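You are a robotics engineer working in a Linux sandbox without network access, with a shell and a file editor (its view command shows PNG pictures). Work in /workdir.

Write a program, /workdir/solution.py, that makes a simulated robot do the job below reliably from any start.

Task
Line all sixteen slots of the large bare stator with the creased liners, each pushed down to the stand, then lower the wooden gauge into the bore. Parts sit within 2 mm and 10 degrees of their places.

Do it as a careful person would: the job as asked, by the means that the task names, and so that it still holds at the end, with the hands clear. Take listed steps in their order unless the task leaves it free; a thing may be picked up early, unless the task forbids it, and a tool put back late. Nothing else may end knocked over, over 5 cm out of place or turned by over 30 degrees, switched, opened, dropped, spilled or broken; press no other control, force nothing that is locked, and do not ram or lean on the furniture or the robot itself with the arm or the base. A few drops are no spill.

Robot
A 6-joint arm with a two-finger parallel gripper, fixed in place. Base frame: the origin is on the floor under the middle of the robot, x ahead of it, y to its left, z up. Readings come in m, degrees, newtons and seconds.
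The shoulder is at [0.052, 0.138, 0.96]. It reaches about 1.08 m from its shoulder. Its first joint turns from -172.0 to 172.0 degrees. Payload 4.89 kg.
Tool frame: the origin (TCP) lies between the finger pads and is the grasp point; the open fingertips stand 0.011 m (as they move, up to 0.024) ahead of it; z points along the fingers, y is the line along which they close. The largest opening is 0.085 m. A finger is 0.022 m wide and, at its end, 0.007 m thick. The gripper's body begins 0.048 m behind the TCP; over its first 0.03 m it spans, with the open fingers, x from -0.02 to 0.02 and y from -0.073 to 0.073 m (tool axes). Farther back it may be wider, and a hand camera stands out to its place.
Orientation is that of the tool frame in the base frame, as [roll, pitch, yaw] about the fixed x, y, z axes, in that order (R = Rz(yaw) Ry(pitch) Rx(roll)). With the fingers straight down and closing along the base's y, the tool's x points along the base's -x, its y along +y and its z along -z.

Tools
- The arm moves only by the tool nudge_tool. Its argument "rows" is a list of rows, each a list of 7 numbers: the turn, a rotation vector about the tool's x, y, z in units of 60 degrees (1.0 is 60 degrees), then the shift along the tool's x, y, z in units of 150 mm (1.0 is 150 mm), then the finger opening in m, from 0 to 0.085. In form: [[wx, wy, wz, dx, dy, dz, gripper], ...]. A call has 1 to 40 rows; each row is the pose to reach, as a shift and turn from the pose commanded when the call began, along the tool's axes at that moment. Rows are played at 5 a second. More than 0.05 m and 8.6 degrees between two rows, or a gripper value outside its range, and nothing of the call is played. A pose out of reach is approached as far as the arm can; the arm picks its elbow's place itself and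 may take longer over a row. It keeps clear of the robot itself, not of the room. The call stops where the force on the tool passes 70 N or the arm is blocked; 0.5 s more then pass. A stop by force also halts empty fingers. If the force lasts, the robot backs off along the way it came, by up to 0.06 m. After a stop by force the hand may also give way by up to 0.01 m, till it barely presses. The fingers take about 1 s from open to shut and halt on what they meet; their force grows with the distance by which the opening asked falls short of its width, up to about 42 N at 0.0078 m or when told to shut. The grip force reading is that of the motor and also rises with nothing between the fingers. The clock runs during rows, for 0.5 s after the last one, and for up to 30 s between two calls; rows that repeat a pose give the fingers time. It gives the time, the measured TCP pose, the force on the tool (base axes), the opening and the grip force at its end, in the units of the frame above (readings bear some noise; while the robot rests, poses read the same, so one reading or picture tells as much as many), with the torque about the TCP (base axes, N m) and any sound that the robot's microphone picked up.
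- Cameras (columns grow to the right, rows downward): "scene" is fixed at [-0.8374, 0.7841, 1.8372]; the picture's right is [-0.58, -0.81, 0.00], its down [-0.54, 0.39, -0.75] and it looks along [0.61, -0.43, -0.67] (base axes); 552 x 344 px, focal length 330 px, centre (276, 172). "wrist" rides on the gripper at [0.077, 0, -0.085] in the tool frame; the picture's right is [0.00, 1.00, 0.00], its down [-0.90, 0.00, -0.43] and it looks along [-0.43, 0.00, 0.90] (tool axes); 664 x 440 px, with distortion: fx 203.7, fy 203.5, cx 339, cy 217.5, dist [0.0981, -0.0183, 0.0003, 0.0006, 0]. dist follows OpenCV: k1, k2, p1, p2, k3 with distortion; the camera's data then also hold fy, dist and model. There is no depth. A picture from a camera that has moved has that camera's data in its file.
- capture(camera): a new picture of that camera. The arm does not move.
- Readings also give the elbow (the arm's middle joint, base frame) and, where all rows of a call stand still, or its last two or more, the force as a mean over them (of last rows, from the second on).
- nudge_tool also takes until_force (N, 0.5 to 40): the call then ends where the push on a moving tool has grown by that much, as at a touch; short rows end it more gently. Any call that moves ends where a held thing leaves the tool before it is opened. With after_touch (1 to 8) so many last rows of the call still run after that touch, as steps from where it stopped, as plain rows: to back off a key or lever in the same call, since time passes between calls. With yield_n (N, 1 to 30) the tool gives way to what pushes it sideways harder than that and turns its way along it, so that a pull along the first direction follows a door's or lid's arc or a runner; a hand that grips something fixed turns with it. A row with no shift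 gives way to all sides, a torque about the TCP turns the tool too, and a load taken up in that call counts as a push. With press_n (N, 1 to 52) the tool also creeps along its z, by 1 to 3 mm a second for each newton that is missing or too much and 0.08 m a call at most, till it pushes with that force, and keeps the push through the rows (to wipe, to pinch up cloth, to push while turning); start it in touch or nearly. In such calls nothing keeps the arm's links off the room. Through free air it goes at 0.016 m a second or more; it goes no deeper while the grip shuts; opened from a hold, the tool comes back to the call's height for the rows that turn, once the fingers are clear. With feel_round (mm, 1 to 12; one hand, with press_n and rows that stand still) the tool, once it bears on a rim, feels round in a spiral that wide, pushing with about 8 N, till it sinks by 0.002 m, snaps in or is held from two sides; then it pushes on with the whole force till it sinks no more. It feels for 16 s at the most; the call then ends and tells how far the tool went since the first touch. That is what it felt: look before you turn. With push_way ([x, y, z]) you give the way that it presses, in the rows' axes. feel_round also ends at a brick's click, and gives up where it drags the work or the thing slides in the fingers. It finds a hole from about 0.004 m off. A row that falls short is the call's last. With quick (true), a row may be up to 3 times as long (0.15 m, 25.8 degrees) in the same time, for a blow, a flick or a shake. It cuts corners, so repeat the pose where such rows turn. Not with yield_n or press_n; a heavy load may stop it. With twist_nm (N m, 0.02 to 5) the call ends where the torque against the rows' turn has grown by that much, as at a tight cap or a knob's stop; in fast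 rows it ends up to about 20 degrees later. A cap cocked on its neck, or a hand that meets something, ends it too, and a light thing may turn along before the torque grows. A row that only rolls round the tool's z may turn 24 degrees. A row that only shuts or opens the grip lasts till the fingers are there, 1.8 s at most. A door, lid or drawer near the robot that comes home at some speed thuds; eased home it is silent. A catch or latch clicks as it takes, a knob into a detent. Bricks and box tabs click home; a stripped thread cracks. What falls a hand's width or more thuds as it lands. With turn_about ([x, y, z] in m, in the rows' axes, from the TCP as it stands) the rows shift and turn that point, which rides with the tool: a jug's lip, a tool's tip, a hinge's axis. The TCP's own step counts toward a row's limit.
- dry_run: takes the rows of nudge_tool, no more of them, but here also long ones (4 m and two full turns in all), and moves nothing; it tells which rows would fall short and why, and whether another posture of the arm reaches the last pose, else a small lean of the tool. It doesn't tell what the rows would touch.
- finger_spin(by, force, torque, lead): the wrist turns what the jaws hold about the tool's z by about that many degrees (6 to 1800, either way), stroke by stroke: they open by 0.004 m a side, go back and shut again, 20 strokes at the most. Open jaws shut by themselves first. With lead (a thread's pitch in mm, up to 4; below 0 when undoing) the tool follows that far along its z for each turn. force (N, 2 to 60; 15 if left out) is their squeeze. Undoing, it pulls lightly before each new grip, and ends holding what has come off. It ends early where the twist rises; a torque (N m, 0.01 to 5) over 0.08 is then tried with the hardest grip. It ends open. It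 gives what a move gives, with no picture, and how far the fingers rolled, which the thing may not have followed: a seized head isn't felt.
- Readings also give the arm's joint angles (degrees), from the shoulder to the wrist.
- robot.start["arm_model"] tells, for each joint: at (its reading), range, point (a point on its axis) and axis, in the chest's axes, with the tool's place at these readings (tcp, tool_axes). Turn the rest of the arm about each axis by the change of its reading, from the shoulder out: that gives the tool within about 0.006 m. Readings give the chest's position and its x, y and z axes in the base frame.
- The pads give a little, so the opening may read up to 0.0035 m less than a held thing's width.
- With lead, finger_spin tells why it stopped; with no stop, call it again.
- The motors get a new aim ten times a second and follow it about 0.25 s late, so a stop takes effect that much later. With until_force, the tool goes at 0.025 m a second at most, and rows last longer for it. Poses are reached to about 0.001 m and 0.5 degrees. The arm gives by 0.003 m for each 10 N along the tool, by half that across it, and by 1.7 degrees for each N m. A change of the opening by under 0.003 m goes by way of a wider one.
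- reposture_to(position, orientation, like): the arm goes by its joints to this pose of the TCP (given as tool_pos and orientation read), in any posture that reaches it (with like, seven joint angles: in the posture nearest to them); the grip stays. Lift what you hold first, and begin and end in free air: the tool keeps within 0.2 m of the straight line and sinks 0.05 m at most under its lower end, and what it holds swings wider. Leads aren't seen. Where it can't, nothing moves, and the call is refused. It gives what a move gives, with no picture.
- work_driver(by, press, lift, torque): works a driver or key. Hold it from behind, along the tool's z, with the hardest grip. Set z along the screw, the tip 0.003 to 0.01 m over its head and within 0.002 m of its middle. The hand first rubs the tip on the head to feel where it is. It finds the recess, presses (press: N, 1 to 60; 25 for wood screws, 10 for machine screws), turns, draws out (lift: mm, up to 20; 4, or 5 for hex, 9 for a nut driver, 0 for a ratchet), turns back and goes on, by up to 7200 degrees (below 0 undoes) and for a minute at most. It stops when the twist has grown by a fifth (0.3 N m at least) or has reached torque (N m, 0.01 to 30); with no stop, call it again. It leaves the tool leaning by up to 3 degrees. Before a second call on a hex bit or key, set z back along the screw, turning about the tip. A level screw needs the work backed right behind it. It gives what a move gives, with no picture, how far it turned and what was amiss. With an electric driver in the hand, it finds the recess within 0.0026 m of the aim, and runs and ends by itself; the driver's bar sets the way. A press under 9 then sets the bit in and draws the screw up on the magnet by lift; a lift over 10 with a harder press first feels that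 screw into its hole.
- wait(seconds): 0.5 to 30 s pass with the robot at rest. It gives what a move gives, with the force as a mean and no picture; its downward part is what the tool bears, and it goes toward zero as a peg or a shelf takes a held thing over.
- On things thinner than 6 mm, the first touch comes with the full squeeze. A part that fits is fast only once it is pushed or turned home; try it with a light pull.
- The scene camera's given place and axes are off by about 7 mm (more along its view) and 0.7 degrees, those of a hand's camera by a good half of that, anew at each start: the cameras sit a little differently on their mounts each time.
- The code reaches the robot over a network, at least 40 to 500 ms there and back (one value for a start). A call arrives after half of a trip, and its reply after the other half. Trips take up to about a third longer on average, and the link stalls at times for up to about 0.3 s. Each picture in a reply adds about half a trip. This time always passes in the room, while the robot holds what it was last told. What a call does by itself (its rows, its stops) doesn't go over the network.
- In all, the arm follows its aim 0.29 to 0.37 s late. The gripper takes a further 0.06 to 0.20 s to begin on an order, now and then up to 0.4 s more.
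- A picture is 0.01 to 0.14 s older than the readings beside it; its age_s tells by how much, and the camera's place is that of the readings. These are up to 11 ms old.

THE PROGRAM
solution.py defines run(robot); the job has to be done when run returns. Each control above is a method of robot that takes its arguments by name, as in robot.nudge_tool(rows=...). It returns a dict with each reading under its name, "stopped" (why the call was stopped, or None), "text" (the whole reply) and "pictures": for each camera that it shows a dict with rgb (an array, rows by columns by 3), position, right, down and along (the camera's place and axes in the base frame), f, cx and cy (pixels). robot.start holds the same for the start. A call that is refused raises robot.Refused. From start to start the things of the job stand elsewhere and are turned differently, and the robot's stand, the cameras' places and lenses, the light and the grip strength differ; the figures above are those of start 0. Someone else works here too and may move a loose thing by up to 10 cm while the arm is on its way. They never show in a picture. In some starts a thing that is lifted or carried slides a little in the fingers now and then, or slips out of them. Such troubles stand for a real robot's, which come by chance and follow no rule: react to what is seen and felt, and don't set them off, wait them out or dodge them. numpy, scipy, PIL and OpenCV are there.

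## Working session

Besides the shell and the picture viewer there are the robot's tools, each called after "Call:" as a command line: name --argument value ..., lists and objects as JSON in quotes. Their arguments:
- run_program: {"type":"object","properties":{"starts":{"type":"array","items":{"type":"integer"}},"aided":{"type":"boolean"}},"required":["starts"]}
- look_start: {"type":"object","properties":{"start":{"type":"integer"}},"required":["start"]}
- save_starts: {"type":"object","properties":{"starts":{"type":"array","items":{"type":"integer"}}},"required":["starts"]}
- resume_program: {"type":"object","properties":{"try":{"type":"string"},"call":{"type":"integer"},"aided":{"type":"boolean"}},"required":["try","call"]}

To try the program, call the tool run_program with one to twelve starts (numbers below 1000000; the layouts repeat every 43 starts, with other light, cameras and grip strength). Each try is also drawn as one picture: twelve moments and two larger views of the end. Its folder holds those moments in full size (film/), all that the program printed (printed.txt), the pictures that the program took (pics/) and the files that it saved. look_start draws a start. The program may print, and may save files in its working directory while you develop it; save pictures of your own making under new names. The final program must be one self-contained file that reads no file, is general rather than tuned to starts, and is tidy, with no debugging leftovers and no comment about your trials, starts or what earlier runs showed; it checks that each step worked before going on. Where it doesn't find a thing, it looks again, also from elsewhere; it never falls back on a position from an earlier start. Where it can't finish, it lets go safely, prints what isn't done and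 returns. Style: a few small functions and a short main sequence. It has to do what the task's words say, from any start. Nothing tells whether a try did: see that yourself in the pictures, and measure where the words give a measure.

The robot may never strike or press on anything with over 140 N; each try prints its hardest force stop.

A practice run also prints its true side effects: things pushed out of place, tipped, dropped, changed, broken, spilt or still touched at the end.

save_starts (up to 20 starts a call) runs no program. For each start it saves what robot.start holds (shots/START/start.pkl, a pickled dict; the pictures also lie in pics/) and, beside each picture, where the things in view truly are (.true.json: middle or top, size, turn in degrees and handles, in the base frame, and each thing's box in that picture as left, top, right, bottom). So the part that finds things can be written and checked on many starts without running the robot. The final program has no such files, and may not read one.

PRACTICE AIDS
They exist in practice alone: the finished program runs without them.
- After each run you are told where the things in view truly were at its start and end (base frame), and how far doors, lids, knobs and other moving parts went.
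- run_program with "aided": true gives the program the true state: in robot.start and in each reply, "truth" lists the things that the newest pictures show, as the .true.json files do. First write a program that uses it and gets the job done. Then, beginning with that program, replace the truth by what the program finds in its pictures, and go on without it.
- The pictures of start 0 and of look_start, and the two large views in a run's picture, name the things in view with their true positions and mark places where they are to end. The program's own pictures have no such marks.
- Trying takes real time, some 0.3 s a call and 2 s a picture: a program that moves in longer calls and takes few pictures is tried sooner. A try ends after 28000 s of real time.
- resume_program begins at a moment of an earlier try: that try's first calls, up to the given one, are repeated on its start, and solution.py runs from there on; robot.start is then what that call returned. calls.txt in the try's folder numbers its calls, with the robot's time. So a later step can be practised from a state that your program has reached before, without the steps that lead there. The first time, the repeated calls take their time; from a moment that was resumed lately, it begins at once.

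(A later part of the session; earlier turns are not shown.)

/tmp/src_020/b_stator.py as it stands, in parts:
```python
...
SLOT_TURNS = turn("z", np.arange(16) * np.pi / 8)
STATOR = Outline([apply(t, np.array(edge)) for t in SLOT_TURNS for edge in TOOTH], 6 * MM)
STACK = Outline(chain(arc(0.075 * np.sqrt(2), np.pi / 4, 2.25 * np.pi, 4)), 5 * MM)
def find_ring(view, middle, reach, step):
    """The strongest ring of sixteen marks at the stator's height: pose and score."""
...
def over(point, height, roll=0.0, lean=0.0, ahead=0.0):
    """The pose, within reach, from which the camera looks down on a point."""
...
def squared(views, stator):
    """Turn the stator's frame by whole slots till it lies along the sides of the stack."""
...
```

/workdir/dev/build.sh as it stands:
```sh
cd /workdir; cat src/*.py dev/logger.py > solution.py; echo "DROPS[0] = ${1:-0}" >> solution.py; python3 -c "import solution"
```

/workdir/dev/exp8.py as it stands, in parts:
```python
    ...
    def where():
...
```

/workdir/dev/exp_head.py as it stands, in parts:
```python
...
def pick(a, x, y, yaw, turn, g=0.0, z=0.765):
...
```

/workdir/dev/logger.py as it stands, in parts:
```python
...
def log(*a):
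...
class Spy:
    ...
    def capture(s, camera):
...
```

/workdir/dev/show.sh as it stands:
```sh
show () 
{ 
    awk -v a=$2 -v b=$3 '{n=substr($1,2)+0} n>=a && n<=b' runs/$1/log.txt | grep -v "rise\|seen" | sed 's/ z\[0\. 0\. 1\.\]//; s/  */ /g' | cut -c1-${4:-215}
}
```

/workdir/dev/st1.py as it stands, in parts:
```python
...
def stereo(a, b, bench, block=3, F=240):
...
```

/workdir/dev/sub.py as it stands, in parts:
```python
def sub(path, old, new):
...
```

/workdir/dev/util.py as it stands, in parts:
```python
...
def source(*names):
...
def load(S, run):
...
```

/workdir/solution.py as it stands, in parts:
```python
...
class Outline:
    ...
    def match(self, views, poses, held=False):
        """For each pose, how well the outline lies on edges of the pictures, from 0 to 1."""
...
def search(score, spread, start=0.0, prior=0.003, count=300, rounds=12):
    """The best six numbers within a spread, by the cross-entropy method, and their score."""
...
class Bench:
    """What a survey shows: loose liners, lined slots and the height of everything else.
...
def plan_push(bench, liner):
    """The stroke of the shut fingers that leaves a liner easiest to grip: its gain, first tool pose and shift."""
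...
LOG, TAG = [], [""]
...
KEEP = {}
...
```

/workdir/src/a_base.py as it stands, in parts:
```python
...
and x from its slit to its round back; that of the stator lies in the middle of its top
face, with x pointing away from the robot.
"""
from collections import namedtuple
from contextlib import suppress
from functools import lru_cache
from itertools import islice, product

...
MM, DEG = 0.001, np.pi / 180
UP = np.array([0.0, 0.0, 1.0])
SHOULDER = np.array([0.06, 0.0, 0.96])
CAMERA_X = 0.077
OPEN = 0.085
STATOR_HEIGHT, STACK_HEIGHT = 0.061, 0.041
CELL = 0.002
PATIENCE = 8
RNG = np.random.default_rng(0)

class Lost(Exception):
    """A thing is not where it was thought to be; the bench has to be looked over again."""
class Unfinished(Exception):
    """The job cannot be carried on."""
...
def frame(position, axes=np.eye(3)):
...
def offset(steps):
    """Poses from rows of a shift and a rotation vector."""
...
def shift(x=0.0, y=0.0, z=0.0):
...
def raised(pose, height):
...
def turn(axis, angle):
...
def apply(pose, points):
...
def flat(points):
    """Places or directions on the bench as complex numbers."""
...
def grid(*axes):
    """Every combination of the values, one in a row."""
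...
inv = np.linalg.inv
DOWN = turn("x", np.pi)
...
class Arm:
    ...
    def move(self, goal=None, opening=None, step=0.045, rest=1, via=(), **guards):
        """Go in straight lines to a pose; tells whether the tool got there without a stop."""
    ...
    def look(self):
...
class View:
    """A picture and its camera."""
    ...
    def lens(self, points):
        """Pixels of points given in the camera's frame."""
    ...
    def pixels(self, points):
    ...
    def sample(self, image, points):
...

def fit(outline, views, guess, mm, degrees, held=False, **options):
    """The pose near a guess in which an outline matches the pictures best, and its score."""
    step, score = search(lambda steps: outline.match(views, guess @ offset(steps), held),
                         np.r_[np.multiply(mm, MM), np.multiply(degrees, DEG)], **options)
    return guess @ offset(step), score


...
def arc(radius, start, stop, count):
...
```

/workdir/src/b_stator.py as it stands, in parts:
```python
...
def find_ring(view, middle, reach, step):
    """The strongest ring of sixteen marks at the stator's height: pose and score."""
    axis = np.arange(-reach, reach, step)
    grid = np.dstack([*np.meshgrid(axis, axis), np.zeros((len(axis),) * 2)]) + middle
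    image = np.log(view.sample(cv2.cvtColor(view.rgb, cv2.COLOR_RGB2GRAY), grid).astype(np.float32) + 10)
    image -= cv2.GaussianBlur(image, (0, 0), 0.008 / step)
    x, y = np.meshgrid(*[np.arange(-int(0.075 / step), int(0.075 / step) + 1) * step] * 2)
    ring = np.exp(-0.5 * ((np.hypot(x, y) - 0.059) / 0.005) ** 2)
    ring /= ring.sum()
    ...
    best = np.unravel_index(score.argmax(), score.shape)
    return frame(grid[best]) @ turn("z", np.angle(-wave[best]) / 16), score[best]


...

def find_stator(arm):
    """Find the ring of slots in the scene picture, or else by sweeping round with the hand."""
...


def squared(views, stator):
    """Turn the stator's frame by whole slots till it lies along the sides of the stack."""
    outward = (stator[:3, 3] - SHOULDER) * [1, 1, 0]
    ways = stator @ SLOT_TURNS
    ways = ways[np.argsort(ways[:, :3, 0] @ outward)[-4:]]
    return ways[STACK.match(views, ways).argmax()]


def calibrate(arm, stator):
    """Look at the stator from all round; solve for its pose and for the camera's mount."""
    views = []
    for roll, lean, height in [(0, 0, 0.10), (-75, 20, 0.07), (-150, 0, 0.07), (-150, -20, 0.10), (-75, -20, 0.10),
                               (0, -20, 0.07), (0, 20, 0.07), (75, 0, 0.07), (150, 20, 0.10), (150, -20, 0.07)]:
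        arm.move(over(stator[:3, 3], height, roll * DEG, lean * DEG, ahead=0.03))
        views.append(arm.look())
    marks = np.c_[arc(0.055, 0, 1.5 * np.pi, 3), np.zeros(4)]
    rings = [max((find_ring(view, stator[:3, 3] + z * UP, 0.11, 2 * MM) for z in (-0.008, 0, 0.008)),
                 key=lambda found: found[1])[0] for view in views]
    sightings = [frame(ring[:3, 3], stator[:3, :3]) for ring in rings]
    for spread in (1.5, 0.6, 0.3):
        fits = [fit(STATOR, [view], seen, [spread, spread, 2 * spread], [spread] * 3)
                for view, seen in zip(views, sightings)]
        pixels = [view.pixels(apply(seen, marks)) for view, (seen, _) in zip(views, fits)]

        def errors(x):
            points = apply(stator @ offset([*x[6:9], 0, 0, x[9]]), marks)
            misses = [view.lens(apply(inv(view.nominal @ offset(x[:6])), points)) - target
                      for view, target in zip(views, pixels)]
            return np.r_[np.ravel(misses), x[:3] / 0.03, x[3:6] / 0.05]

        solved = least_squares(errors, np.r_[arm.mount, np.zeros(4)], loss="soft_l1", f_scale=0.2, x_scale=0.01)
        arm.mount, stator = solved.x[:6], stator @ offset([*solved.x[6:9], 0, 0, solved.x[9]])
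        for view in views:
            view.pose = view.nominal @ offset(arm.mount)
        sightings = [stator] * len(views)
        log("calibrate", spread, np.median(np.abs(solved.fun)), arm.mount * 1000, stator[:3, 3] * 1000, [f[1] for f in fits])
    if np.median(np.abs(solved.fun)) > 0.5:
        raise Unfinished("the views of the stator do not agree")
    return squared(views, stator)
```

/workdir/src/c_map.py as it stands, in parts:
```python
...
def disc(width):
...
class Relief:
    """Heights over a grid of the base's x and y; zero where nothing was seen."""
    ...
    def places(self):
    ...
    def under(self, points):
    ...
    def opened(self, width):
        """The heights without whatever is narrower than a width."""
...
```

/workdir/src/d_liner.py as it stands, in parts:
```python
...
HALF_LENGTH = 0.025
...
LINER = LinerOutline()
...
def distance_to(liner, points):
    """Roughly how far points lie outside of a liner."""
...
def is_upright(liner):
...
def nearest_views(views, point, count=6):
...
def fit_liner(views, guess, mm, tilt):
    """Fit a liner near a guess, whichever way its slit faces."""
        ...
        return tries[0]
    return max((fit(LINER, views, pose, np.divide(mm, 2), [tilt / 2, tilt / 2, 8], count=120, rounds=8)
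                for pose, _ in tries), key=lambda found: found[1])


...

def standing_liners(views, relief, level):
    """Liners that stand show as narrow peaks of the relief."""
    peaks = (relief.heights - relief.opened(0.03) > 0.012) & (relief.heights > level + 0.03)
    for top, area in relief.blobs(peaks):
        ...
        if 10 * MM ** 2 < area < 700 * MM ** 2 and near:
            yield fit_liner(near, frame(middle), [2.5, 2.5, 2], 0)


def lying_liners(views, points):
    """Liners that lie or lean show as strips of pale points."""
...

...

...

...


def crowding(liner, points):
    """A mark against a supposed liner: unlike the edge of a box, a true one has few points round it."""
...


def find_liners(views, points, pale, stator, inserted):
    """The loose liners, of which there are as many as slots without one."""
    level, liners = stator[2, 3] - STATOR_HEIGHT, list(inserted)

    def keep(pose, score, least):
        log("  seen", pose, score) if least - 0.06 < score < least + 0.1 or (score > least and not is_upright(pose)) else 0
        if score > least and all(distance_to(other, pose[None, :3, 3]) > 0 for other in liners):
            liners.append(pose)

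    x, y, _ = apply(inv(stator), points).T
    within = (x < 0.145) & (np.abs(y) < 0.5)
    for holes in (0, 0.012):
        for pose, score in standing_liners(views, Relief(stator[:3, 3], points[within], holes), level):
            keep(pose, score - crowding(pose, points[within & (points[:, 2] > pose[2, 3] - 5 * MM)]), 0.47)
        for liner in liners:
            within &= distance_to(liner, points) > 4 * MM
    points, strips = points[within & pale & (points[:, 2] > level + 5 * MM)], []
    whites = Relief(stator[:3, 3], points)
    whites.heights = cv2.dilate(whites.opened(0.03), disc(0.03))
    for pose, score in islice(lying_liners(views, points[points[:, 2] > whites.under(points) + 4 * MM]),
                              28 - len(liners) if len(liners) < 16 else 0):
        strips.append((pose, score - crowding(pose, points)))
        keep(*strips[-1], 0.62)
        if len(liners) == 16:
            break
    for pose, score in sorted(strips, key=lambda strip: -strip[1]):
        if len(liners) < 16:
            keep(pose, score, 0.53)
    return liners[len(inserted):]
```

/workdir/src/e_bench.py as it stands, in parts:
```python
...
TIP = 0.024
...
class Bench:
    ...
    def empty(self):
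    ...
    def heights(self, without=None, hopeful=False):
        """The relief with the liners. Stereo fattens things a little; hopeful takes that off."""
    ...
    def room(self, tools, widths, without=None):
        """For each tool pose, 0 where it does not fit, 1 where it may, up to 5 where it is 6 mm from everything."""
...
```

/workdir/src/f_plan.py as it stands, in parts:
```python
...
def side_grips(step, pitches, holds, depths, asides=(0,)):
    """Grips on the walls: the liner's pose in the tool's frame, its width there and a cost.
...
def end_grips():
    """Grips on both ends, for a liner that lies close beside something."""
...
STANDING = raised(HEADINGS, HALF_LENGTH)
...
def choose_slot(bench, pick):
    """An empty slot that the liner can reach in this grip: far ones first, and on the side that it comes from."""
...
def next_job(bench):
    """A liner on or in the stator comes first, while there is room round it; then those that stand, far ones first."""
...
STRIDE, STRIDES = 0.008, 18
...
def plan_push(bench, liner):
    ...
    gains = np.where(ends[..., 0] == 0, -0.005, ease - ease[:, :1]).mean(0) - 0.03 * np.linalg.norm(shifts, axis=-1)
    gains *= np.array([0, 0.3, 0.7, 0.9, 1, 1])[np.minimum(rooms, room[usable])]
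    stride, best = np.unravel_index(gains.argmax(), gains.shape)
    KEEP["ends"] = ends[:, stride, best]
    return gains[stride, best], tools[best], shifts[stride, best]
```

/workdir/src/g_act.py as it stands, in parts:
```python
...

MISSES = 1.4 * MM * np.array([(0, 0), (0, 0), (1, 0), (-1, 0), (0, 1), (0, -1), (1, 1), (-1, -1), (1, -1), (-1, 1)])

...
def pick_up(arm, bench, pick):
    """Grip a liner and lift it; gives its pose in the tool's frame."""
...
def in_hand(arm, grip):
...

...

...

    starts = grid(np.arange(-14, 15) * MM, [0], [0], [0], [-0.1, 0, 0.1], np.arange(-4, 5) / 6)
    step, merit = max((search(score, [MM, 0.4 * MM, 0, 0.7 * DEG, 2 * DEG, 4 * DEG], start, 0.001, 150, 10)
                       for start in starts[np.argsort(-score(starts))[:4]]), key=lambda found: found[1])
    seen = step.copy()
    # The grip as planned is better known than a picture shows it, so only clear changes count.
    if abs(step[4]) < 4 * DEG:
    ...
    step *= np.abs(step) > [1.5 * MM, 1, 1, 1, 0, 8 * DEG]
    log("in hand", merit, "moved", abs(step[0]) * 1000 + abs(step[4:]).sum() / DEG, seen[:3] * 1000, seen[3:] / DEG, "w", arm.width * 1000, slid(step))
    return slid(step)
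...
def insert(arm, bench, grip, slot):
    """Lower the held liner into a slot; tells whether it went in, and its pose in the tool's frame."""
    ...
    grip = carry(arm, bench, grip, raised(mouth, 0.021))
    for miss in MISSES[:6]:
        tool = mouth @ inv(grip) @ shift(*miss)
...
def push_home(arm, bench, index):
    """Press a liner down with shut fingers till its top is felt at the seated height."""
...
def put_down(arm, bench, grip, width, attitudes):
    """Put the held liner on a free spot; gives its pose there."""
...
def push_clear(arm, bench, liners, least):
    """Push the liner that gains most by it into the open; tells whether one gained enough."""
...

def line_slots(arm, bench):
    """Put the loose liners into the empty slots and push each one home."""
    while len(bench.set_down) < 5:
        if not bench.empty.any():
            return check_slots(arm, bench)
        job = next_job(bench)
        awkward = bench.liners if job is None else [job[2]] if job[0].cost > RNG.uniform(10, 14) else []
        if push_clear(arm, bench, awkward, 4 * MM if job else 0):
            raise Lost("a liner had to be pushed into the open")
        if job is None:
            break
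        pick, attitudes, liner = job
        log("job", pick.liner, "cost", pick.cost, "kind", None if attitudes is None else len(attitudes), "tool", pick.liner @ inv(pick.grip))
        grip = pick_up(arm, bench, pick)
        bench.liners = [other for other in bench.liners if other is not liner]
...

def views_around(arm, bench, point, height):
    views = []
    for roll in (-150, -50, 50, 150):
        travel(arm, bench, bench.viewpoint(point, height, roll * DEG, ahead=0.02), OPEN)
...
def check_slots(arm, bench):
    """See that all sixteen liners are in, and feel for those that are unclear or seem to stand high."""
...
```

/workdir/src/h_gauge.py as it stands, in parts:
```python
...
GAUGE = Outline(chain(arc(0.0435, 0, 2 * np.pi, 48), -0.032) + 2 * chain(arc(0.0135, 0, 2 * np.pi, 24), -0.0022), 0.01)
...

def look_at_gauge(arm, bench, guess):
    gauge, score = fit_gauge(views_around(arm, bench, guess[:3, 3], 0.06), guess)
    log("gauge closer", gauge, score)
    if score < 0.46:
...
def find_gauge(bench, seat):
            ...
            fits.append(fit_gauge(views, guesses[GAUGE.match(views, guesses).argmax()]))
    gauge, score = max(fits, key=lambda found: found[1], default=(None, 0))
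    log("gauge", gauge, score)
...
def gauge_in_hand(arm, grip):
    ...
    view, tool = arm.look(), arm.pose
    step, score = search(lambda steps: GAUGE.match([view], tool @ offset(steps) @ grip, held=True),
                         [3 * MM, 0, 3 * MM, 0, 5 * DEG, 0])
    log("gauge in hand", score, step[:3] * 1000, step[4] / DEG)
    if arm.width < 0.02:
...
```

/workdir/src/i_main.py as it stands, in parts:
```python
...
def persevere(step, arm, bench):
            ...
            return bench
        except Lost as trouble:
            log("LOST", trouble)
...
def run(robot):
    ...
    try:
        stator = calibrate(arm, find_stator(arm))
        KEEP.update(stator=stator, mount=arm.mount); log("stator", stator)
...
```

View /workdir/runs/032_start104/film.png

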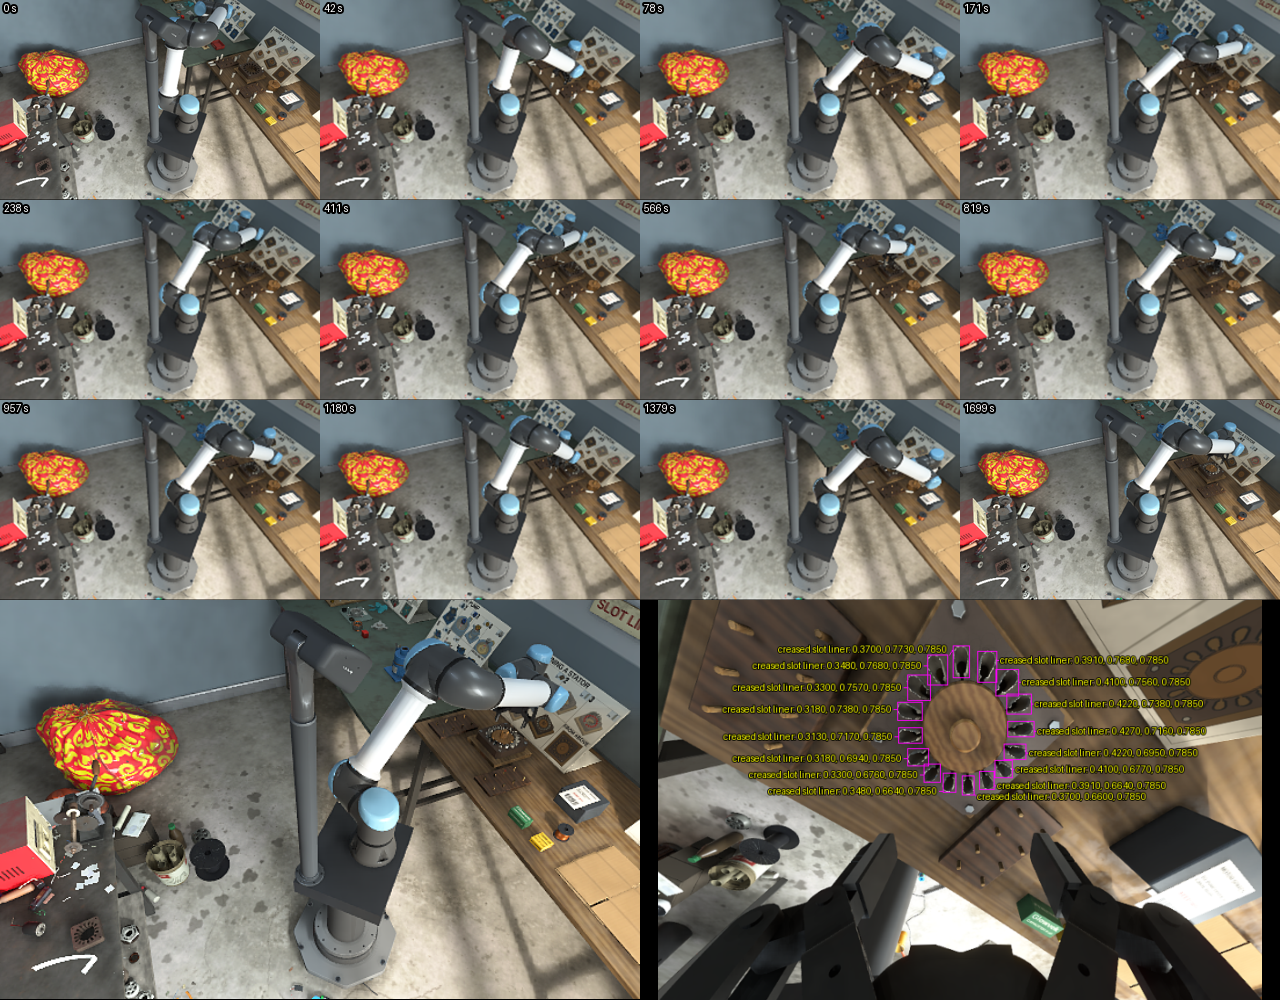

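```bash
cd /workdir; cat shots/*/pics/*.true.json start0/pics/*.true.json 2>/dev/null | grep -o '"name": "[^"]*"' | sort | uniq -c; ls shots | wc -l; grep -h "gauge" runs/032_*/log.txt | cut -c1-120; grep -h "LOST" runs/0[12][0-9]_*/log.txt runs/03*/log.txt | cut -d' ' -f4- | sort | uniq -c | sort -rn; grep -l "Refused\|refused" runs/0[23]*/printed.txt
```

```text
   1416 "name": "creased slot liner"
      2 "name": "liner rack"
     16 "name": "wooden bore gauge"
45
c1082 p322 gauge <[559.8 630.  814.8] z[0. 0. 1.] x[1. 0. 0.]> 0.544
c1091 p326 gauge closer <[560.4 630.4 816.1] z[0. 0. 1.] x[1. 0. 0.]> 0.526
c1094 p326 gauge grip 0.028 <[0.1 0.1 0.6] z[ 0. -0. -1.] x[ 1. -0.  0.]>
c1097 p327 gauge in hand 0.477 [ 1.33  0.   -0.18] -0.538
c1102 p327   gauge insert [-0.    0.18  1.6 ]
c1102 p327   gauge insert [-0.    0.18  1.6 ]
c1112 p331 gauge closer <[370.  716.5 835.2] z[0. 0. 1.] x[1. 0. 0.]> 0.568
c576 p122 gauge <[692.4 574.6 814.8] z[0. 0. 1.] x[1. 0. 0.]> 0.619
c586 p126 gauge closer <[692.5 575.1 814.7] z[0. 0. 1.] x[1. 0. 0.]> 0.625
c589 p126 gauge grip 0.028 <[-0.5  0.   0.1] z[-0. -0. -1.] x[ 1.  0. -0.]>
c592 p127 gauge in hand 0.592 [ 0.63  0.   -0.45] 0.000
c595 p127   gauge insert [-0.09  0.6   0.4 ]
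c595 p127   gauge insert [-0.09  0.6   0.4 ]
c605 p131 gauge closer <[476.6 680.6 833.4] z[0. 0. 1.] x[1. 0. 0.]> 0.639
c908 p262 gauge <[596.7 660.1 814.8] z[0. 0. 1.] x[1. 0. 0.]> 0.612
c918 p266 gauge closer <[596.7 660.3 815.5] z[0. 0. 1.] x[1. 0. 0.]> 0.646
c921 p266 gauge grip 0.028 <[-0.2 -0.1 -0.3] z[ 0.01 -0.   -1.  ] x[ 1.   -0.    0.01]>
c924 p267 gauge in hand 0.557 [0.12 0.   0.26] 0.333
c927 p267   gauge insert [0.19 0.61 0.67]
c927 p267   gauge insert [0.19 0.61 0.67]
c937 p271 gauge closer <[405.6 751.8 834.4] z[0. 0. 1.] x[1. 0. 0.]> 0.622
c620 p128 gauge <[515.7 530.4 814.8] z[0. 0. 1.] x[1. 0. 0.]> 0.579
c629 p132 gauge closer <[515.8 530.9 815.8] z[0. 0. 1.] x[1. 0. 0.]> 0.600
c632 p132 gauge grip 0.027 <[-0.1  1.  -0.2] z[ 0. -0. -1.] x[ 1. -0.  0.]>
c635 p133 gauge in hand 0.531 [0.96 0.   0.72] -0.162
c639 p133   gauge insert [ 0.43  1.04 39.93]
c640 p133   gauge insert [-0.37 -0.86  1.93]
c650 p137 gauge closer <[335.1 609.  833.3] z[0. 0. 1.] x[1. 0. 0.]> 0.590
     56 a liner had to be pushed into the open
     27 something slipped out of the fingers
      9 injected
      7 2 slots are still empty
      5 a grip on a liner failed
      4 there is no free spot for a liner
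      4 3 slots are still empty
      4 1 slots are still empty
      3 a liner is no longer where it was
      2 the gauge was not found
      2 the fingers came down on something
      2 a liner slipped out of the fingers
      2 a liner did not stay as it was put
      2 
      1 not all liners are down on the stand
```

```bash
cd /workdir; . dev/show.sh; show 032_start104 865 885 230; show 032_start131 455 580 230;  show 032_start131 740 760 230
```

```text
c866 p255 SURVEY 2 14
c866 p255 job <[273. 633. 748.2] z[-0.77 -0.64 -0.02] x[-0.62 0.73 0.29]> cost 4.437 kind 24 tool <[259.8 623.2 768.2] z[ 0.23 0.13 -0.96] x[-0.73 -0.63 -0.26]>
c872 p257 closer 0.720 <[0.2 0.5 0.7] z[0. 0.01 1. ] x[ 0.99 0.15 -0. ]>
c877 p257 touch 1.921
c879 p257 pick [-0.21 -0.13 -2.9 ] width 0.000 19.265 17.600 <[-10.4 0.2 26.6] z[ 0.97 0. -0.24] x[-0.09 0.94 -0.33]>
c879 p257 LOST a grip on a liner failed
c456 p102 pick [ 0.42 -0.06 -0.13] width 19.600 19.338 23.300 <[-0.3 -0.2 34.1] z[-0. -0. -1.] x[ 0.26 -0.97 -0. ]>
c459 p103 in hand 0.672 moved 0.000 [0.84 0.09 0. ] [-0.16 0.22 0.42] w 19.600 <[-0.3 -0.2 34.1] z[-0. -0. -1.] x[ 0.26 -0.97 -0. ]>
c460 p103 hover [-0.21 -0.17 3.6 ]
c462 p103 insert [0. 0.] [ 0.14 0.04 -21.7 ] 22.000 [1.100 -0.800 1.400]
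c466 p103 push True -0.668
c467 p103 LINED 9 14
c472 p103 sweep <[635.7 604.6 771.7] z[-0.13 0.09 -0.99] x[-0.55 0.82 0.15]> [-33.19 -22.33 0. ] 32.960 False -0.467
c473 p103 swept [-32.65 -23.54 0.33]
c474 p103 LOST a liner had to be pushed into the open
c567 p148 SURVEY 2 14
c572 p148 sweep <[617.7 595.5 770.2] z[ 0.01 0.27 -0.96] x[-0.99 0.12 0.02]> [-23.83 2.89 0. ] 8.363 False 0.713
c573 p148 swept [-22.75 3.04 1.51]
c574 p148 LOST a liner had to be pushed into the open
c740 p205 hover [-0.06 0.09 4.5 ]
c742 p205 insert [0. 0.] [ -0.09 -0.03 -22.2 ] 22.000 [-0.300 -0.200 -0.700]
c746 p205 push True -0.768
c747 p205 LINED 11 15
c752 p205 sweep <[288.4 788.2 769.3] z[ 0.12 -0.11 -0.99] x[-0.56 -0.83 0.02]> [31.35 46.4 0. ] 36.178 False 0.983
c753 p205 swept [31.07 47.36 0.88]
c754 p205 LOST a liner had to be pushed into the open
```

```bash
cd /workdir; cp -r src dev/src_032; cat > dev/final.py <<'E'
"""Build solution.py from src without the logging lines."""
import ast, glob, re, sys
text = "".join(open(f).read() for f in sorted(glob.glob("/workdir/src/*.py")))
lines = [l for l in text.split("\n") if not re.match(r"\s*(log\(|TAG\[0\]|KEEP)", l)]
text = "\n".join(lines).rstrip() + "\n"
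tree = ast.parse(text)
assert not re.search(r"(?<![\w.])(log\(|TAG|KEEP)", text)
open(sys.argv[1] if len(sys.argv) > 1 else "/workdir/solution.py", "w").write(text)
print(len(lines), "lines;", "long:", [(i + 1, len(l)) for i, l in enumerate(lines) if len(l) > 120])
funcs = [n for n in ast.walk(tree) if isinstance(n, ast.FunctionDef)]
print(len(funcs), "functions; longest:", sorted(((n.end_lineno - n.lineno + 1, n.name) for n in funcs), reverse=True)[:12])
for f in funcs:
    names = [n for n in ast.walk(f) if isinstance(n, ast.Name)]
    unused = ({n.id for n in names if isinstance(n.ctx, ast.Store)} | {a.arg for a in f.args.args}) - {n.id for n in names if isinstance(n.ctx, ast.Load)} - {"_", "self"}
    if unused: print("unused in", f.name, unused)
loaded = {n.id for n in ast.walk(tree) if isinstance(n, ast.Name) and isinstance(n.ctx, ast.Load)} | {n.attr for n in ast.walk(tree) if isinstance(n, ast.Attribute)}
top = {n.name for n in ast.walk(tree) if isinstance(n, (ast.FunctionDef, ast.ClassDef))} | {t.id for n in tree.body if isinstance(n, ast.Assign) for x in n.targets for t in ast.walk(x) if isinstance(t, ast.Name)} | {(a.asname or a.name) for n in tree.body if isinstance(n, (ast.Import, ast.ImportFrom)) for a in n.names}
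print("unused globals", top - loaded - {"run", "__init__"})
E
python3 dev/final.py /tmp/final.py; awk 'length>120 {print NR": "$0}' /tmp/final.py
```

```text
1352 lines; long: [(695, 123), (696, 122), (732, 122), (818, 123), (831, 131), (927, 135), (941, 129), (953, 127), (959, 121), (1223, 122)]
122 functions; longest: [(30, 'calibrate'), (28, 'find_liners'), (27, 'line_slots'), (25, 'in_hand'), (24, 'match'), (23, 'shoved'), (23, 'move'), (22, 'lying_liners'), (20, 'rake'), (20, 'plan_push'), (20, '__init__'), (19, 'put_down')]
unused in in_hand {'seen', 'merit'}
unused in gauge_in_hand {'score'}
unused globals set()
695:         self.relief.heights = np.float32(np.where(x > 0.14, heights + 3 * gap, np.where(gap < 0.015, heights, self.level)))
696:         # The stator's shape is known better than it is seen: bore, teeth, corners with bolts, stand and the bench around.
732:         margins = [self.heights(without, True)] + [cv2.dilate(heights, disc(width)) for width in (0, 0.004, 0.008, 0.012)]
818:     costs = slant + abs(pitch - pitches[0]) / 12 + 100 * abs(hold - holds[0]) + 300 * (abs(depth - depths[0]) + abs(aside))
831: ANYHOW = [np.concatenate(both) for both in zip(side_grips(10, [90, 75, 105], [0.025, 0.014, 0.004], [0.005, 0.003, 0.001, -0.001]),
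927:     ways_out = CELL * flat(np.moveaxis(ndimage.distance_transform_edt(walls, return_indices=True)[1] - np.indices(walls.shape), 0, -1))
941:         shares = abs(pushes) ** 2 / (abs(pushes) ** 2 + twists ** 2 + 1e-12) / np.maximum((pushes != 0).sum(1, keepdims=True), 1)
953:     tools = courses @ shift(-back, aside) @ leans @ turn("z", RNG.integers(0, 4, len(back)) * np.pi / 2) @ DOWN @ shift(z=-TIP)
959:     rooms = np.minimum.accumulate(bench.room((frame(shifts) @ tools).reshape(-1, 4, 4), 0.0, liner).reshape(STRIDES, -1))
1223:     return fit(GAUGE, views, frame(gauge[:3, 3]), [1.5] * 3, [0] * 3) if gauge[2, 2] > np.cos(4 * DEG) else (gauge, score)
```

```bash
cd /workdir/dev; python3 - <<'E'
from sub import sub
# base
sub("src/a_base.py", '''with x pointing away from the robot.
"""''', '''with x pointing away from the robot.

The hand camera is calibrated on the stator and then surveys the bench in stereo. Liners
that stand are taken straight to a slot; those that lie are stood up first, after a push
into the open where the fingers have no room. After any trouble the bench is surveyed anew.
"""''')
sub("src/a_base.py", "CAMERA_X = 0.077\n", "CAMERA_X = 0.077  # where the hand camera rides on the tool\n")
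sub("src/a_base.py", "CELL = 0.002\nPATIENCE = 8\n", "CELL = 0.002  # the grain of the bench's map\nPATIENCE = 12  # surveys in a row without one more lined slot\n")
# stator
sub("src/b_stator.py", '''    grid = np.dstack([*np.meshgrid(axis, axis), np.zeros((len(axis),) * 2)]) + middle
    image = np.log(view.sample(cv2.cvtColor(view.rgb, cv2.COLOR_RGB2GRAY), grid).astype(np.float32) + 10)''',
'''    places = np.dstack([*np.meshgrid(axis, axis), np.zeros((len(axis),) * 2)]) + middle
    image = np.log(view.sample(cv2.cvtColor(view.rgb, cv2.COLOR_RGB2GRAY), places).astype(np.float32) + 10)''')
sub("src/b_stator.py", "return frame(grid[best])", "return frame(places[best])")
s = open("/workdir/src/b_stator.py").read()
s = s[:s.index("def find_stator")] + '''def squared(views, stator):
    """Turn the stator's frame by whole slots till it lies along the sides of the stack."""
    outward = (stator[:3, 3] - SHOULDER) * [1, 1, 0]
    ways = stator @ SLOT_TURNS
    ways = ways[np.argsort(ways[:, :3, 0] @ outward)[-4:]]
    return ways[STACK.match(views, ways).argmax()]


def reconcile(views, sightings, stator, mount):
    """The stator's pose and the camera's mount that best explain each view's sighting, and the pixels left over."""
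    marks = np.c_[arc(0.055, 0, 1.5 * np.pi, 3), np.zeros(4)]
    targets = [view.pixels(apply(seen, marks)) for view, seen in zip(views, sightings)]

    def moved(x):
        return stator @ offset([*x[6:9], 0, 0, x[9]])

    def errors(x):
        misses = [view.lens(apply(inv(view.nominal @ offset(x[:6])) @ moved(x), marks)) - target
                  for view, target in zip(views, targets)]
        return np.r_[np.ravel(misses), x[:3] / 0.03, x[3:6] / 0.05]

    solved = least_squares(errors, np.r_[mount, np.zeros(4)], loss="soft_l1", f_scale=0.2, x_scale=0.01)
    return moved(solved.x), solved.x[:6], np.median(np.abs(solved.fun))


def calibrate(arm, stator):
    """Look at the stator from all round; solve for its pose and for the camera's mount."""
    views, sightings, mount = [], [], arm.mount
    for roll, lean, height in [(0, 0, 0.10), (-75, 20, 0.07), (-150, 0, 0.07), (-150, -20, 0.10), (-75, -20, 0.10),
                               (0, -20, 0.07), (0, 20, 0.07), (75, 0, 0.07), (150, 20, 0.10), (150, -20, 0.07)]:
        arm.move(over(stator[:3, 3], height, roll * DEG, lean * DEG, ahead=0.03))
        views.append(arm.look())
        ring, _ = best_of(find_ring(views[-1], stator[:3, 3] + z * UP, 0.11, 2 * MM) for z in (-0.008, 0, 0.008))
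        sightings.append(frame(ring[:3, 3], stator[:3, :3]))
    for spread in (1.5, 0.6, 0.3):
        sightings = [fit(STATOR, [view], seen, [spread, spread, 2 * spread], [spread] * 3)[0]
                     for view, seen in zip(views, sightings)]
        stator, mount, misfit = reconcile(views, sightings, stator, mount)
        for view in views:
            view.pose = view.nominal @ offset(mount)
        sightings = [stator] * len(views)
        log("calibrate", spread, misfit, mount * 1000, stator[:3, 3] * 1000)
    if misfit > 0.5:
        raise Lost("the views of the stator do not agree")
    arm.mount = mount
    return squared(views, stator)


def find_stator(arm):
    """Find the ring of slots in the scene picture, or else by sweeping round with the hand."""
    level = np.array([*SHOULDER[:2], 0.80])
    scene = View(arm.robot.capture(camera="scene")["pictures"]["scene"])
    guesses = [find_ring(scene, level, 1.0, 3 * MM)[0][:3, 3]]
    guesses += [level + [*xy, 0] for xy in arc(0.7, -100 * DEG, 120 * DEG, 11)]
    for guess in guesses:
        arm.move(over(guess, 0.22, ahead=0.03), OPEN)
        stator, score = find_ring(arm.look(), guess, 0.25, 2 * MM)
        if score > 0.45:
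            with suppress(Lost):
                return calibrate(arm, stator)
    raise Unfinished("the stator was not found")


'''
open("/workdir/src/b_stator.py", "w").write(s)
sub("src/a_base.py", '''def fit(outline, views''', '''def best_of(findings):
    """Of pairs of a finding and its score, the one that scores highest."""
    return max(findings, key=lambda finding: finding[1], default=(None, 0))


def fit(outline, views''')
# liners
sub("src/d_liner.py", '''    return max((fit(LINER, views, pose, np.divide(mm, 2), [tilt / 2, tilt / 2, 8], count=120, rounds=8)
                for pose, _ in tries), key=lambda found: found[1])''', '''    return best_of(fit(LINER, views, pose, np.divide(mm, 2), [tilt / 2, tilt / 2, 8], count=120, rounds=8)
                   for pose, _ in tries)''')
s = open("/workdir/src/d_liner.py").read()
a, b = s.index("def lying_liners"), s.index("def crowding")
s = s[:a] + '''def fit_strip(points, seed):
    """The pose near a seed in which a lying or leaning liner takes in most points."""
    def laid(steps):
        return frame(seed) @ turn("z", steps[..., 5]) @ turn("y", np.pi / 2) @ offset(steps * [1, 1, 1, 0, 1, 0])

    def filled(steps):
        x, y, z = np.moveaxis(apply(inv(laid(steps)), points), -1, 0)
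        return np.exp(-((x * x + y * y) / 0.007 ** 2) ** 2 - (z / HALF_LENGTH) ** 8).sum(1) / 150

    return laid(best_of(search(filled, [0.003, 0.005, 0.012, 0, 0.55, 0.4], np.eye(6)[5] * angle, count=100, rounds=8)
                        for angle in np.arange(4) * np.pi / 4)[0])


def lying_liners(views, points, stator):
    """Liners that lie or lean show as strips of pale points, away from wide pale faces."""
    whites = Relief(stator[:3, 3], points)
    whites.heights = cv2.dilate(whites.opened(0.03), disc(0.03))
    left = points[points[:, 2] > whites.under(points) + 4 * MM]
    while len(left):
        tree = cKDTree(left)
        crowd = tree.query_ball_point(left, 0.01, return_length=True)
        seed = left[crowd.argmax()]
        near = nearest_views(views, seed)
        if crowd.max() < 25 or not near:
            return
        strip = fit_strip(left[tree.query_ball_point(seed, 0.05)][::2], seed)
        pose, score = fit_liner(near, raised(strip, -3 * MM), [2, 2, 3], 5)
        yield pose, score - crowding(pose, points)
        left = left[(distance_to(pose, left) > 3 * MM) & (np.linalg.norm(left - seed, axis=1) > 0.01)]


''' + s[b:]
a, b = s.index("def crowding"), s.index("def find_liners")
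crowd = s[a:b]; s = s[:a] + s[b:]
s = s.replace("def standing_liners", crowd + "def standing_liners")
open("/workdir/src/d_liner.py", "w").write(s)
sub("src/d_liner.py", '''def standing_liners(views, relief, level):
    """Liners that stand show as narrow peaks of the relief."""
    peaks''', '''def standing_liners(views, points, stator, holes):
    """Liners that stand show as narrow peaks of the relief."""
    relief, level = Relief(stator[:3, 3], points, holes), stator[2, 3] - STATOR_HEIGHT
    peaks''')
sub("src/d_liner.py", '''            yield fit_liner(near, frame(middle), [2.5, 2.5, 2], 0)
''', '''            pose, score = fit_liner(near, frame(middle), [2.5, 2.5, 2], 0)
            yield pose, score - crowding(pose, points[points[:, 2] > pose[2, 3] - 5 * MM])
''')
s = open("/workdir/src/d_liner.py").read()
s = s[:s.index("def find_liners")] + '''def find_liners(views, points, pale, stator, inserted):
    """The loose liners, of which there are as many as slots without one. Faint strips count last."""
    liners, strips = list(inserted), []

    def keep(pose, score, least):
        log("  seen", pose, score) if least - 0.06 < score < least + 0.1 or (score > least and not is_upright(pose)) else 0
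        if score > least and all(distance_to(other, pose[None, :3, 3]) > 0 for other in liners):
            liners.append(pose)

    x, y, z = apply(inv(stator), points).T
    within = (x < 0.145) & (np.abs(y) < 0.5)
    for holes in (0, 0.012):
        for pose, score in standing_liners(views, points[within], stator, holes):
            keep(pose, score, 0.47)
        for liner in liners:
            within &= distance_to(liner, points) > 4 * MM
    found = lying_liners(views, points[within & pale & (z > 5 * MM - STATOR_HEIGHT)], stator)
    for strip in islice(found, 28 - len(liners) if len(liners) < 16 else 0):
        strips.append(strip)
        keep(*strip, 0.62)
        if len(liners) == 16:
            break
    for strip in sorted(strips, key=lambda strip: -strip[1]):
        if len(liners) < 16:
            keep(*strip, 0.53)
    return liners[len(inserted):]


'''
open("/workdir/src/d_liner.py", "w").write(s)
# bench
sub("src/e_bench.py", '''        self.relief.heights = np.float32(np.where(x > 0.14, heights + 3 * gap, np.where(gap < 0.015, heights, self.level)))
        # The stator's shape is known better than it is seen: bore, teeth, corners with bolts, stand and the bench around.
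''', '''        heights = np.select([x > 0.14, gap < 0.015], [heights + 3 * gap, heights], self.level)
        self.relief.heights = np.float32(heights)
        # The stator's shape is known better than it is seen: bore, teeth, corners with bolts, stand, bench around.
''')
sub("src/e_bench.py", '''        margins = [self.heights(without, True)] + [cv2.dilate(heights, disc(width)) for width in (0, 0.004, 0.008, 0.012)]
''', '''        margins = [self.heights(without, hopeful=True)]
        margins += [cv2.dilate(heights, disc(width)) for width in (0, 0.004, 0.008, 0.012)]
''')
# plan
sub("src/f_plan.py", '''    costs = slant + abs(pitch - pitches[0]) / 12 + 100 * abs(hold - holds[0]) + 300 * (abs(depth - depths[0]) + abs(aside))
''', '''    costs = (slant + abs(pitch - pitches[0]) / 12 + 100 * abs(hold - holds[0])
             + 300 * (abs(depth - depths[0]) + abs(aside)))
''')
sub("src/f_plan.py", '''ANYHOW = [np.concatenate(both) for both in zip(side_grips(10, [90, 75, 105], [0.025, 0.014, 0.004], [0.005, 0.003, 0.001, -0.001]),
                                               end_grips())]
''', '''ACROSS = side_grips(10, [90, 75, 105], [0.025, 0.014, 0.004], [0.005, 0.003, 0.001, -0.001])
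ANYHOW = [np.concatenate(both) for both in zip(ACROSS, end_grips())]
''')
sub("src/f_plan.py", '''    ways_out = CELL * flat(np.moveaxis(ndimage.distance_transform_edt(walls, return_indices=True)[1] - np.indices(walls.shape), 0, -1))
''', '''    _, outside = ndimage.distance_transform_edt(walls, return_indices=True)
    ways_out = CELL * flat(np.moveaxis(outside - np.indices(walls.shape), 0, -1))
''')
sub("src/f_plan.py", '''        shares = abs(pushes) ** 2 / (abs(pushes) ** 2 + twists ** 2 + 1e-12) / np.maximum((pushes != 0).sum(1, keepdims=True), 1)
''', '''        contacts = np.maximum((pushes != 0).sum(1, keepdims=True), 1)
        shares = abs(pushes) ** 2 / (abs(pushes) ** 2 + twists ** 2 + 1e-12) / contacts
''')
sub("src/f_plan.py", '''    tools = courses @ shift(-back, aside) @ leans @ turn("z", RNG.integers(0, 4, len(back)) * np.pi / 2) @ DOWN @ shift(z=-TIP)
''', '''    rolls = turn("z", RNG.integers(0, 4, len(back)) * np.pi / 2)
    tools = courses @ shift(-back, aside) @ leans @ rolls @ DOWN @ shift(z=-TIP)
''')
sub("src/f_plan.py", '''    rooms = np.minimum.accumulate(bench.room((frame(shifts) @ tools).reshape(-1, 4, 4), 0.0, liner).reshape(STRIDES, -1))
''', '''    rooms = bench.room((frame(shifts) @ tools).reshape(-1, 4, 4), 0.0, liner).reshape(STRIDES, -1)
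    rooms = np.minimum(np.minimum.accumulate(rooms), room[usable])
''')
sub("src/f_plan.py", "[np.minimum(rooms, room[usable])]", "[rooms]")
sub("src/f_plan.py", '''    KEEP["ends"] = ends[:, stride, best]
''', '')
# act
sub("src/g_act.py", "(0, 1), (0, -1), (1, 1), (-1, -1), (1, -1), (-1, 1)])", "(0, 1), (0, -1)])")
sub("src/g_act.py", "MISSES[:6]", "MISSES")
sub("src/g_act.py", '''    step, merit = max((search(score, [MM, 0.4 * MM, 0, 0.7 * DEG, 2 * DEG, 4 * DEG], start, 0.001, 150, 10)
                       for start in starts[np.argsort(-score(starts))[:4]]), key=lambda found: found[1])
    seen = step.copy()
''', '''    step, _ = best_of(search(score, [MM, 0.4 * MM, 0, 0.7 * DEG, 2 * DEG, 4 * DEG], start, 0.001, 150, 10)
                      for start in starts[np.argsort(-score(starts))[:4]])
    KEEP["seen"] = step.copy()
''')
sub("src/g_act.py", '''log("in hand", merit, "moved", abs(step[0]) * 1000 + abs(step[4:]).sum() / DEG, seen[:3] * 1000, seen[3:] / DEG,''', '''log("in hand", _, "moved", abs(step[0]) * 1000 + abs(step[4:]).sum() / DEG, KEEP["seen"][:3] * 1000, KEEP["seen"][3:] / DEG,''')
s = open("/workdir/src/g_act.py").read()
a, b, c = s.index("def line_slots"), s.index("def views_around"), len(s)
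s = s[:a] + '''def handle(arm, bench, pick, attitudes, liner):
    """Take a liner to a slot and push it home, or else put it down to be gripped afresh."""
    log("job", pick.liner, "cost", pick.cost, "kind", None if attitudes is None else len(attitudes), "tool", pick.liner @ inv(pick.grip))
    grip = pick_up(arm, bench, pick)
    bench.liners = [other for other in bench.liners if other is not liner]
    index, inside = choose_slot(bench, pick), False
    if attitudes is None:
        inside, grip = insert(arm, bench, grip, bench.slots[index])
    if inside:
        bench.rises[index], bench.set_down = (arm.pose @ grip)[2, 3] - bench.slots[index, 2, 3], []
        arm.move(opening=pick.width + 0.01, rest=2)
        arm.move(raised(arm.aim, 0.025))
        push_home(arm, bench, index)
        log("LINED", index, (~bench.empty).sum())
    else:
        bench.set_down.append(put_down(arm, bench, grip, pick.width, STANDING if attitudes is None else attitudes))
        bench.liners.append(bench.set_down[-1])


''' + s[b:] + '''def line_slots(arm, bench):
    """Put the loose liners into the empty slots and push each one home."""
    while bench.empty.any():
        job = next_job(bench)
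        awkward = bench.liners if job is None else [job[2]] if job[0].cost > RNG.uniform(10, 14) else []
        if push_clear(arm, bench, awkward, 4 * MM if job else 0):
            raise Lost("a liner had to be pushed into the open")
        if job is None or len(bench.set_down) > 4:
            raise Lost(f"{bench.empty.sum()} of the slots could not be lined")
        handle(arm, bench, *job)
    check_slots(arm, bench)


'''
open("/workdir/src/g_act.py", "w").write(s)
sub("src/g_act.py", '''def views_around(arm, bench, point, height):
''', '''def views_around(arm, bench, point, height):
    """Four close pictures of a point."""
''')
# gauge
sub("src/h_gauge.py", '''    return fit(GAUGE, views, frame(gauge[:3, 3]), [1.5] * 3, [0] * 3) if gauge[2, 2] > np.cos(4 * DEG) else (gauge, score)
''', '''    if gauge[2, 2] > np.cos(4 * DEG):
        return fit(GAUGE, views, frame(gauge[:3, 3]), [1.5] * 3, [0] * 3)
    return gauge, score
''')
sub("src/h_gauge.py", "max(fits, key=lambda found: found[1], default=(None, 0))", "best_of(fits)")
sub("src/h_gauge.py", '''    step, score = search(lambda steps: GAUGE.match([view], tool @ offset(steps) @ grip, held=True),
                         [3 * MM''', '''    step, _ = search(lambda steps: GAUGE.match([view], tool @ offset(steps) @ grip, held=True),
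                     [3 * MM''')
sub("src/h_gauge.py", 'log("gauge in hand", score,', 'log("gauge in hand", _,')
sub("src/h_gauge.py", '''def look_at_gauge(arm, bench, guess):
''', '''def look_at_gauge(arm, bench, guess):
    """The gauge's pose from close pictures."""
''')
# main
sub("src/i_main.py", "except Lost as trouble:", "except (Lost, arm.robot.Refused) as trouble:")
sub("src/i_main.py", "stator = calibrate(arm, find_stator(arm))", "stator = find_stator(arm)")
E
cd ..; python3 dev/final.py /tmp/final.py; sed -n '/^def let_go/,$p' /tmp/final.py; grep -n "max(" /tmp/final.py | grep key
```

```text
1386 lines; long: []
127 functions; longest: [(25, 'shoved'), (25, 'find_liners'), (24, 'match'), (24, 'in_hand'), (23, 'move'), (22, 'plan_push'), (20, 'rake'), (20, 'calibrate'), (20, '__init__'), (19, 'put_down'), (18, 'set_gauge'), (18, 'push_home')]
unused globals set()
def let_go(arm):
    """Set down whatever is held, open the fingers and lift the hand clear."""
    if arm.opening == 0 and arm.width > 5 * MM:
        with suppress(Lost):
            arm.descend(arm.aim[2, 3] - 0.15, 3 * MM, 3)
    arm.move(opening=min(OPEN, max(arm.opening, arm.width + 0.01)), rest=2)
    arm.move(pulled_in(raised(arm.aim, max(0, 0.92 - arm.aim[2, 3]))), step=0.02)


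def persevere(step, arm, bench):
    """Do a step, surveying the bench anew after each trouble for as long as the job gets on."""
    setbacks, fewest = 0, 16
    while True:
        try:
            step(arm, bench)
            return bench
        except (Lost, arm.robot.Refused) as trouble:
            setbacks = 1 if bench.empty.sum() < fewest else setbacks + 1
            fewest = min(fewest, bench.empty.sum())
            if setbacks > PATIENCE:
                raise Unfinished(trouble) from None
            print(f"Looking again: {trouble}.")
            let_go(arm)
            bench = Bench(survey(arm, bench.stator), bench.stator, bench.felt)


def run(robot):
    arm, undone = Arm(robot), "the slots are not all lined and the gauge is not in the bore"
    try:
        stator = find_stator(arm)
        bench = persevere(line_slots, arm, Bench(survey(arm, stator), stator))
        undone = "the slots are lined, but the gauge is not in the bore"
        persevere(set_gauge, arm, bench)
        print("All sixteen slots are lined and the gauge is in the bore.")
    except (Unfinished, Lost, robot.Refused) as trouble:
        print(f"Not done: {undone} ({trouble}).")
    with suppress(Lost, robot.Refused):
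        let_go(arm)
311:    return max(findings, key=lambda finding: finding[1], default=(None, 0))
1183:    gain, tool, way = max((plan_push(bench, liner) for liner in liners), key=lambda push: push[0], default=(0, 0, 0))
```

```bash
cd /workdir/dev; cat > chk.py <<'E'
from util import *
S=source()
D=load(S,'032_start121'); st=D['stator']
class A:
    mount=np.zeros(6); i=1
    def move(s,*a,**k): pass
    def look(s):
        p=dict(D['log'][s.i]['picture']); p['rgb']=cv2.imdecode(p['png'],1); s.i+=1; return S.View(p,s.mount)
a=A(); p=dict(D['log'][0]['picture']); p['rgb']=cv2.imdecode(p['png'],1)
g,sc=S.find_ring(S.View(p),st[:3,3]+[0.01,0.01,0],0.25,0.002)
r=S.calibrate(a,g); print(sc,(np.linalg.inv(st)@r)[:3]*1000,(a.mount-D['mount'])*1000)
idx=[i for i,l in enumerate(D['log']) if l['tag']=='survey'][:45]; b=S.Bench([D['view'](i) for i in idx],st); print(len(b.liners),b.empty.sum()); j=S.next_job(b); print(j[0].cost)
l=[x for x in b.liners if not S.is_upright(x)]; print(len(l), S.plan_push(b,l[0])[0])
E
timeout 200 python3 chk.py; cd ..; sh dev/build.sh; echo "PATIENCE = 6" >> solution.py
```

```text
0.5466097702418861 [[1000.      0.01    0.     -0.  ]
 [  -0.01 1000.      0.      0.  ]
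 [   0.      0.   1000.      0.01]] [-0.01  0.   -0.   -0.01  0.03  0.02]
16 16
0.10971147772529612
2 0.03614486551528284
```

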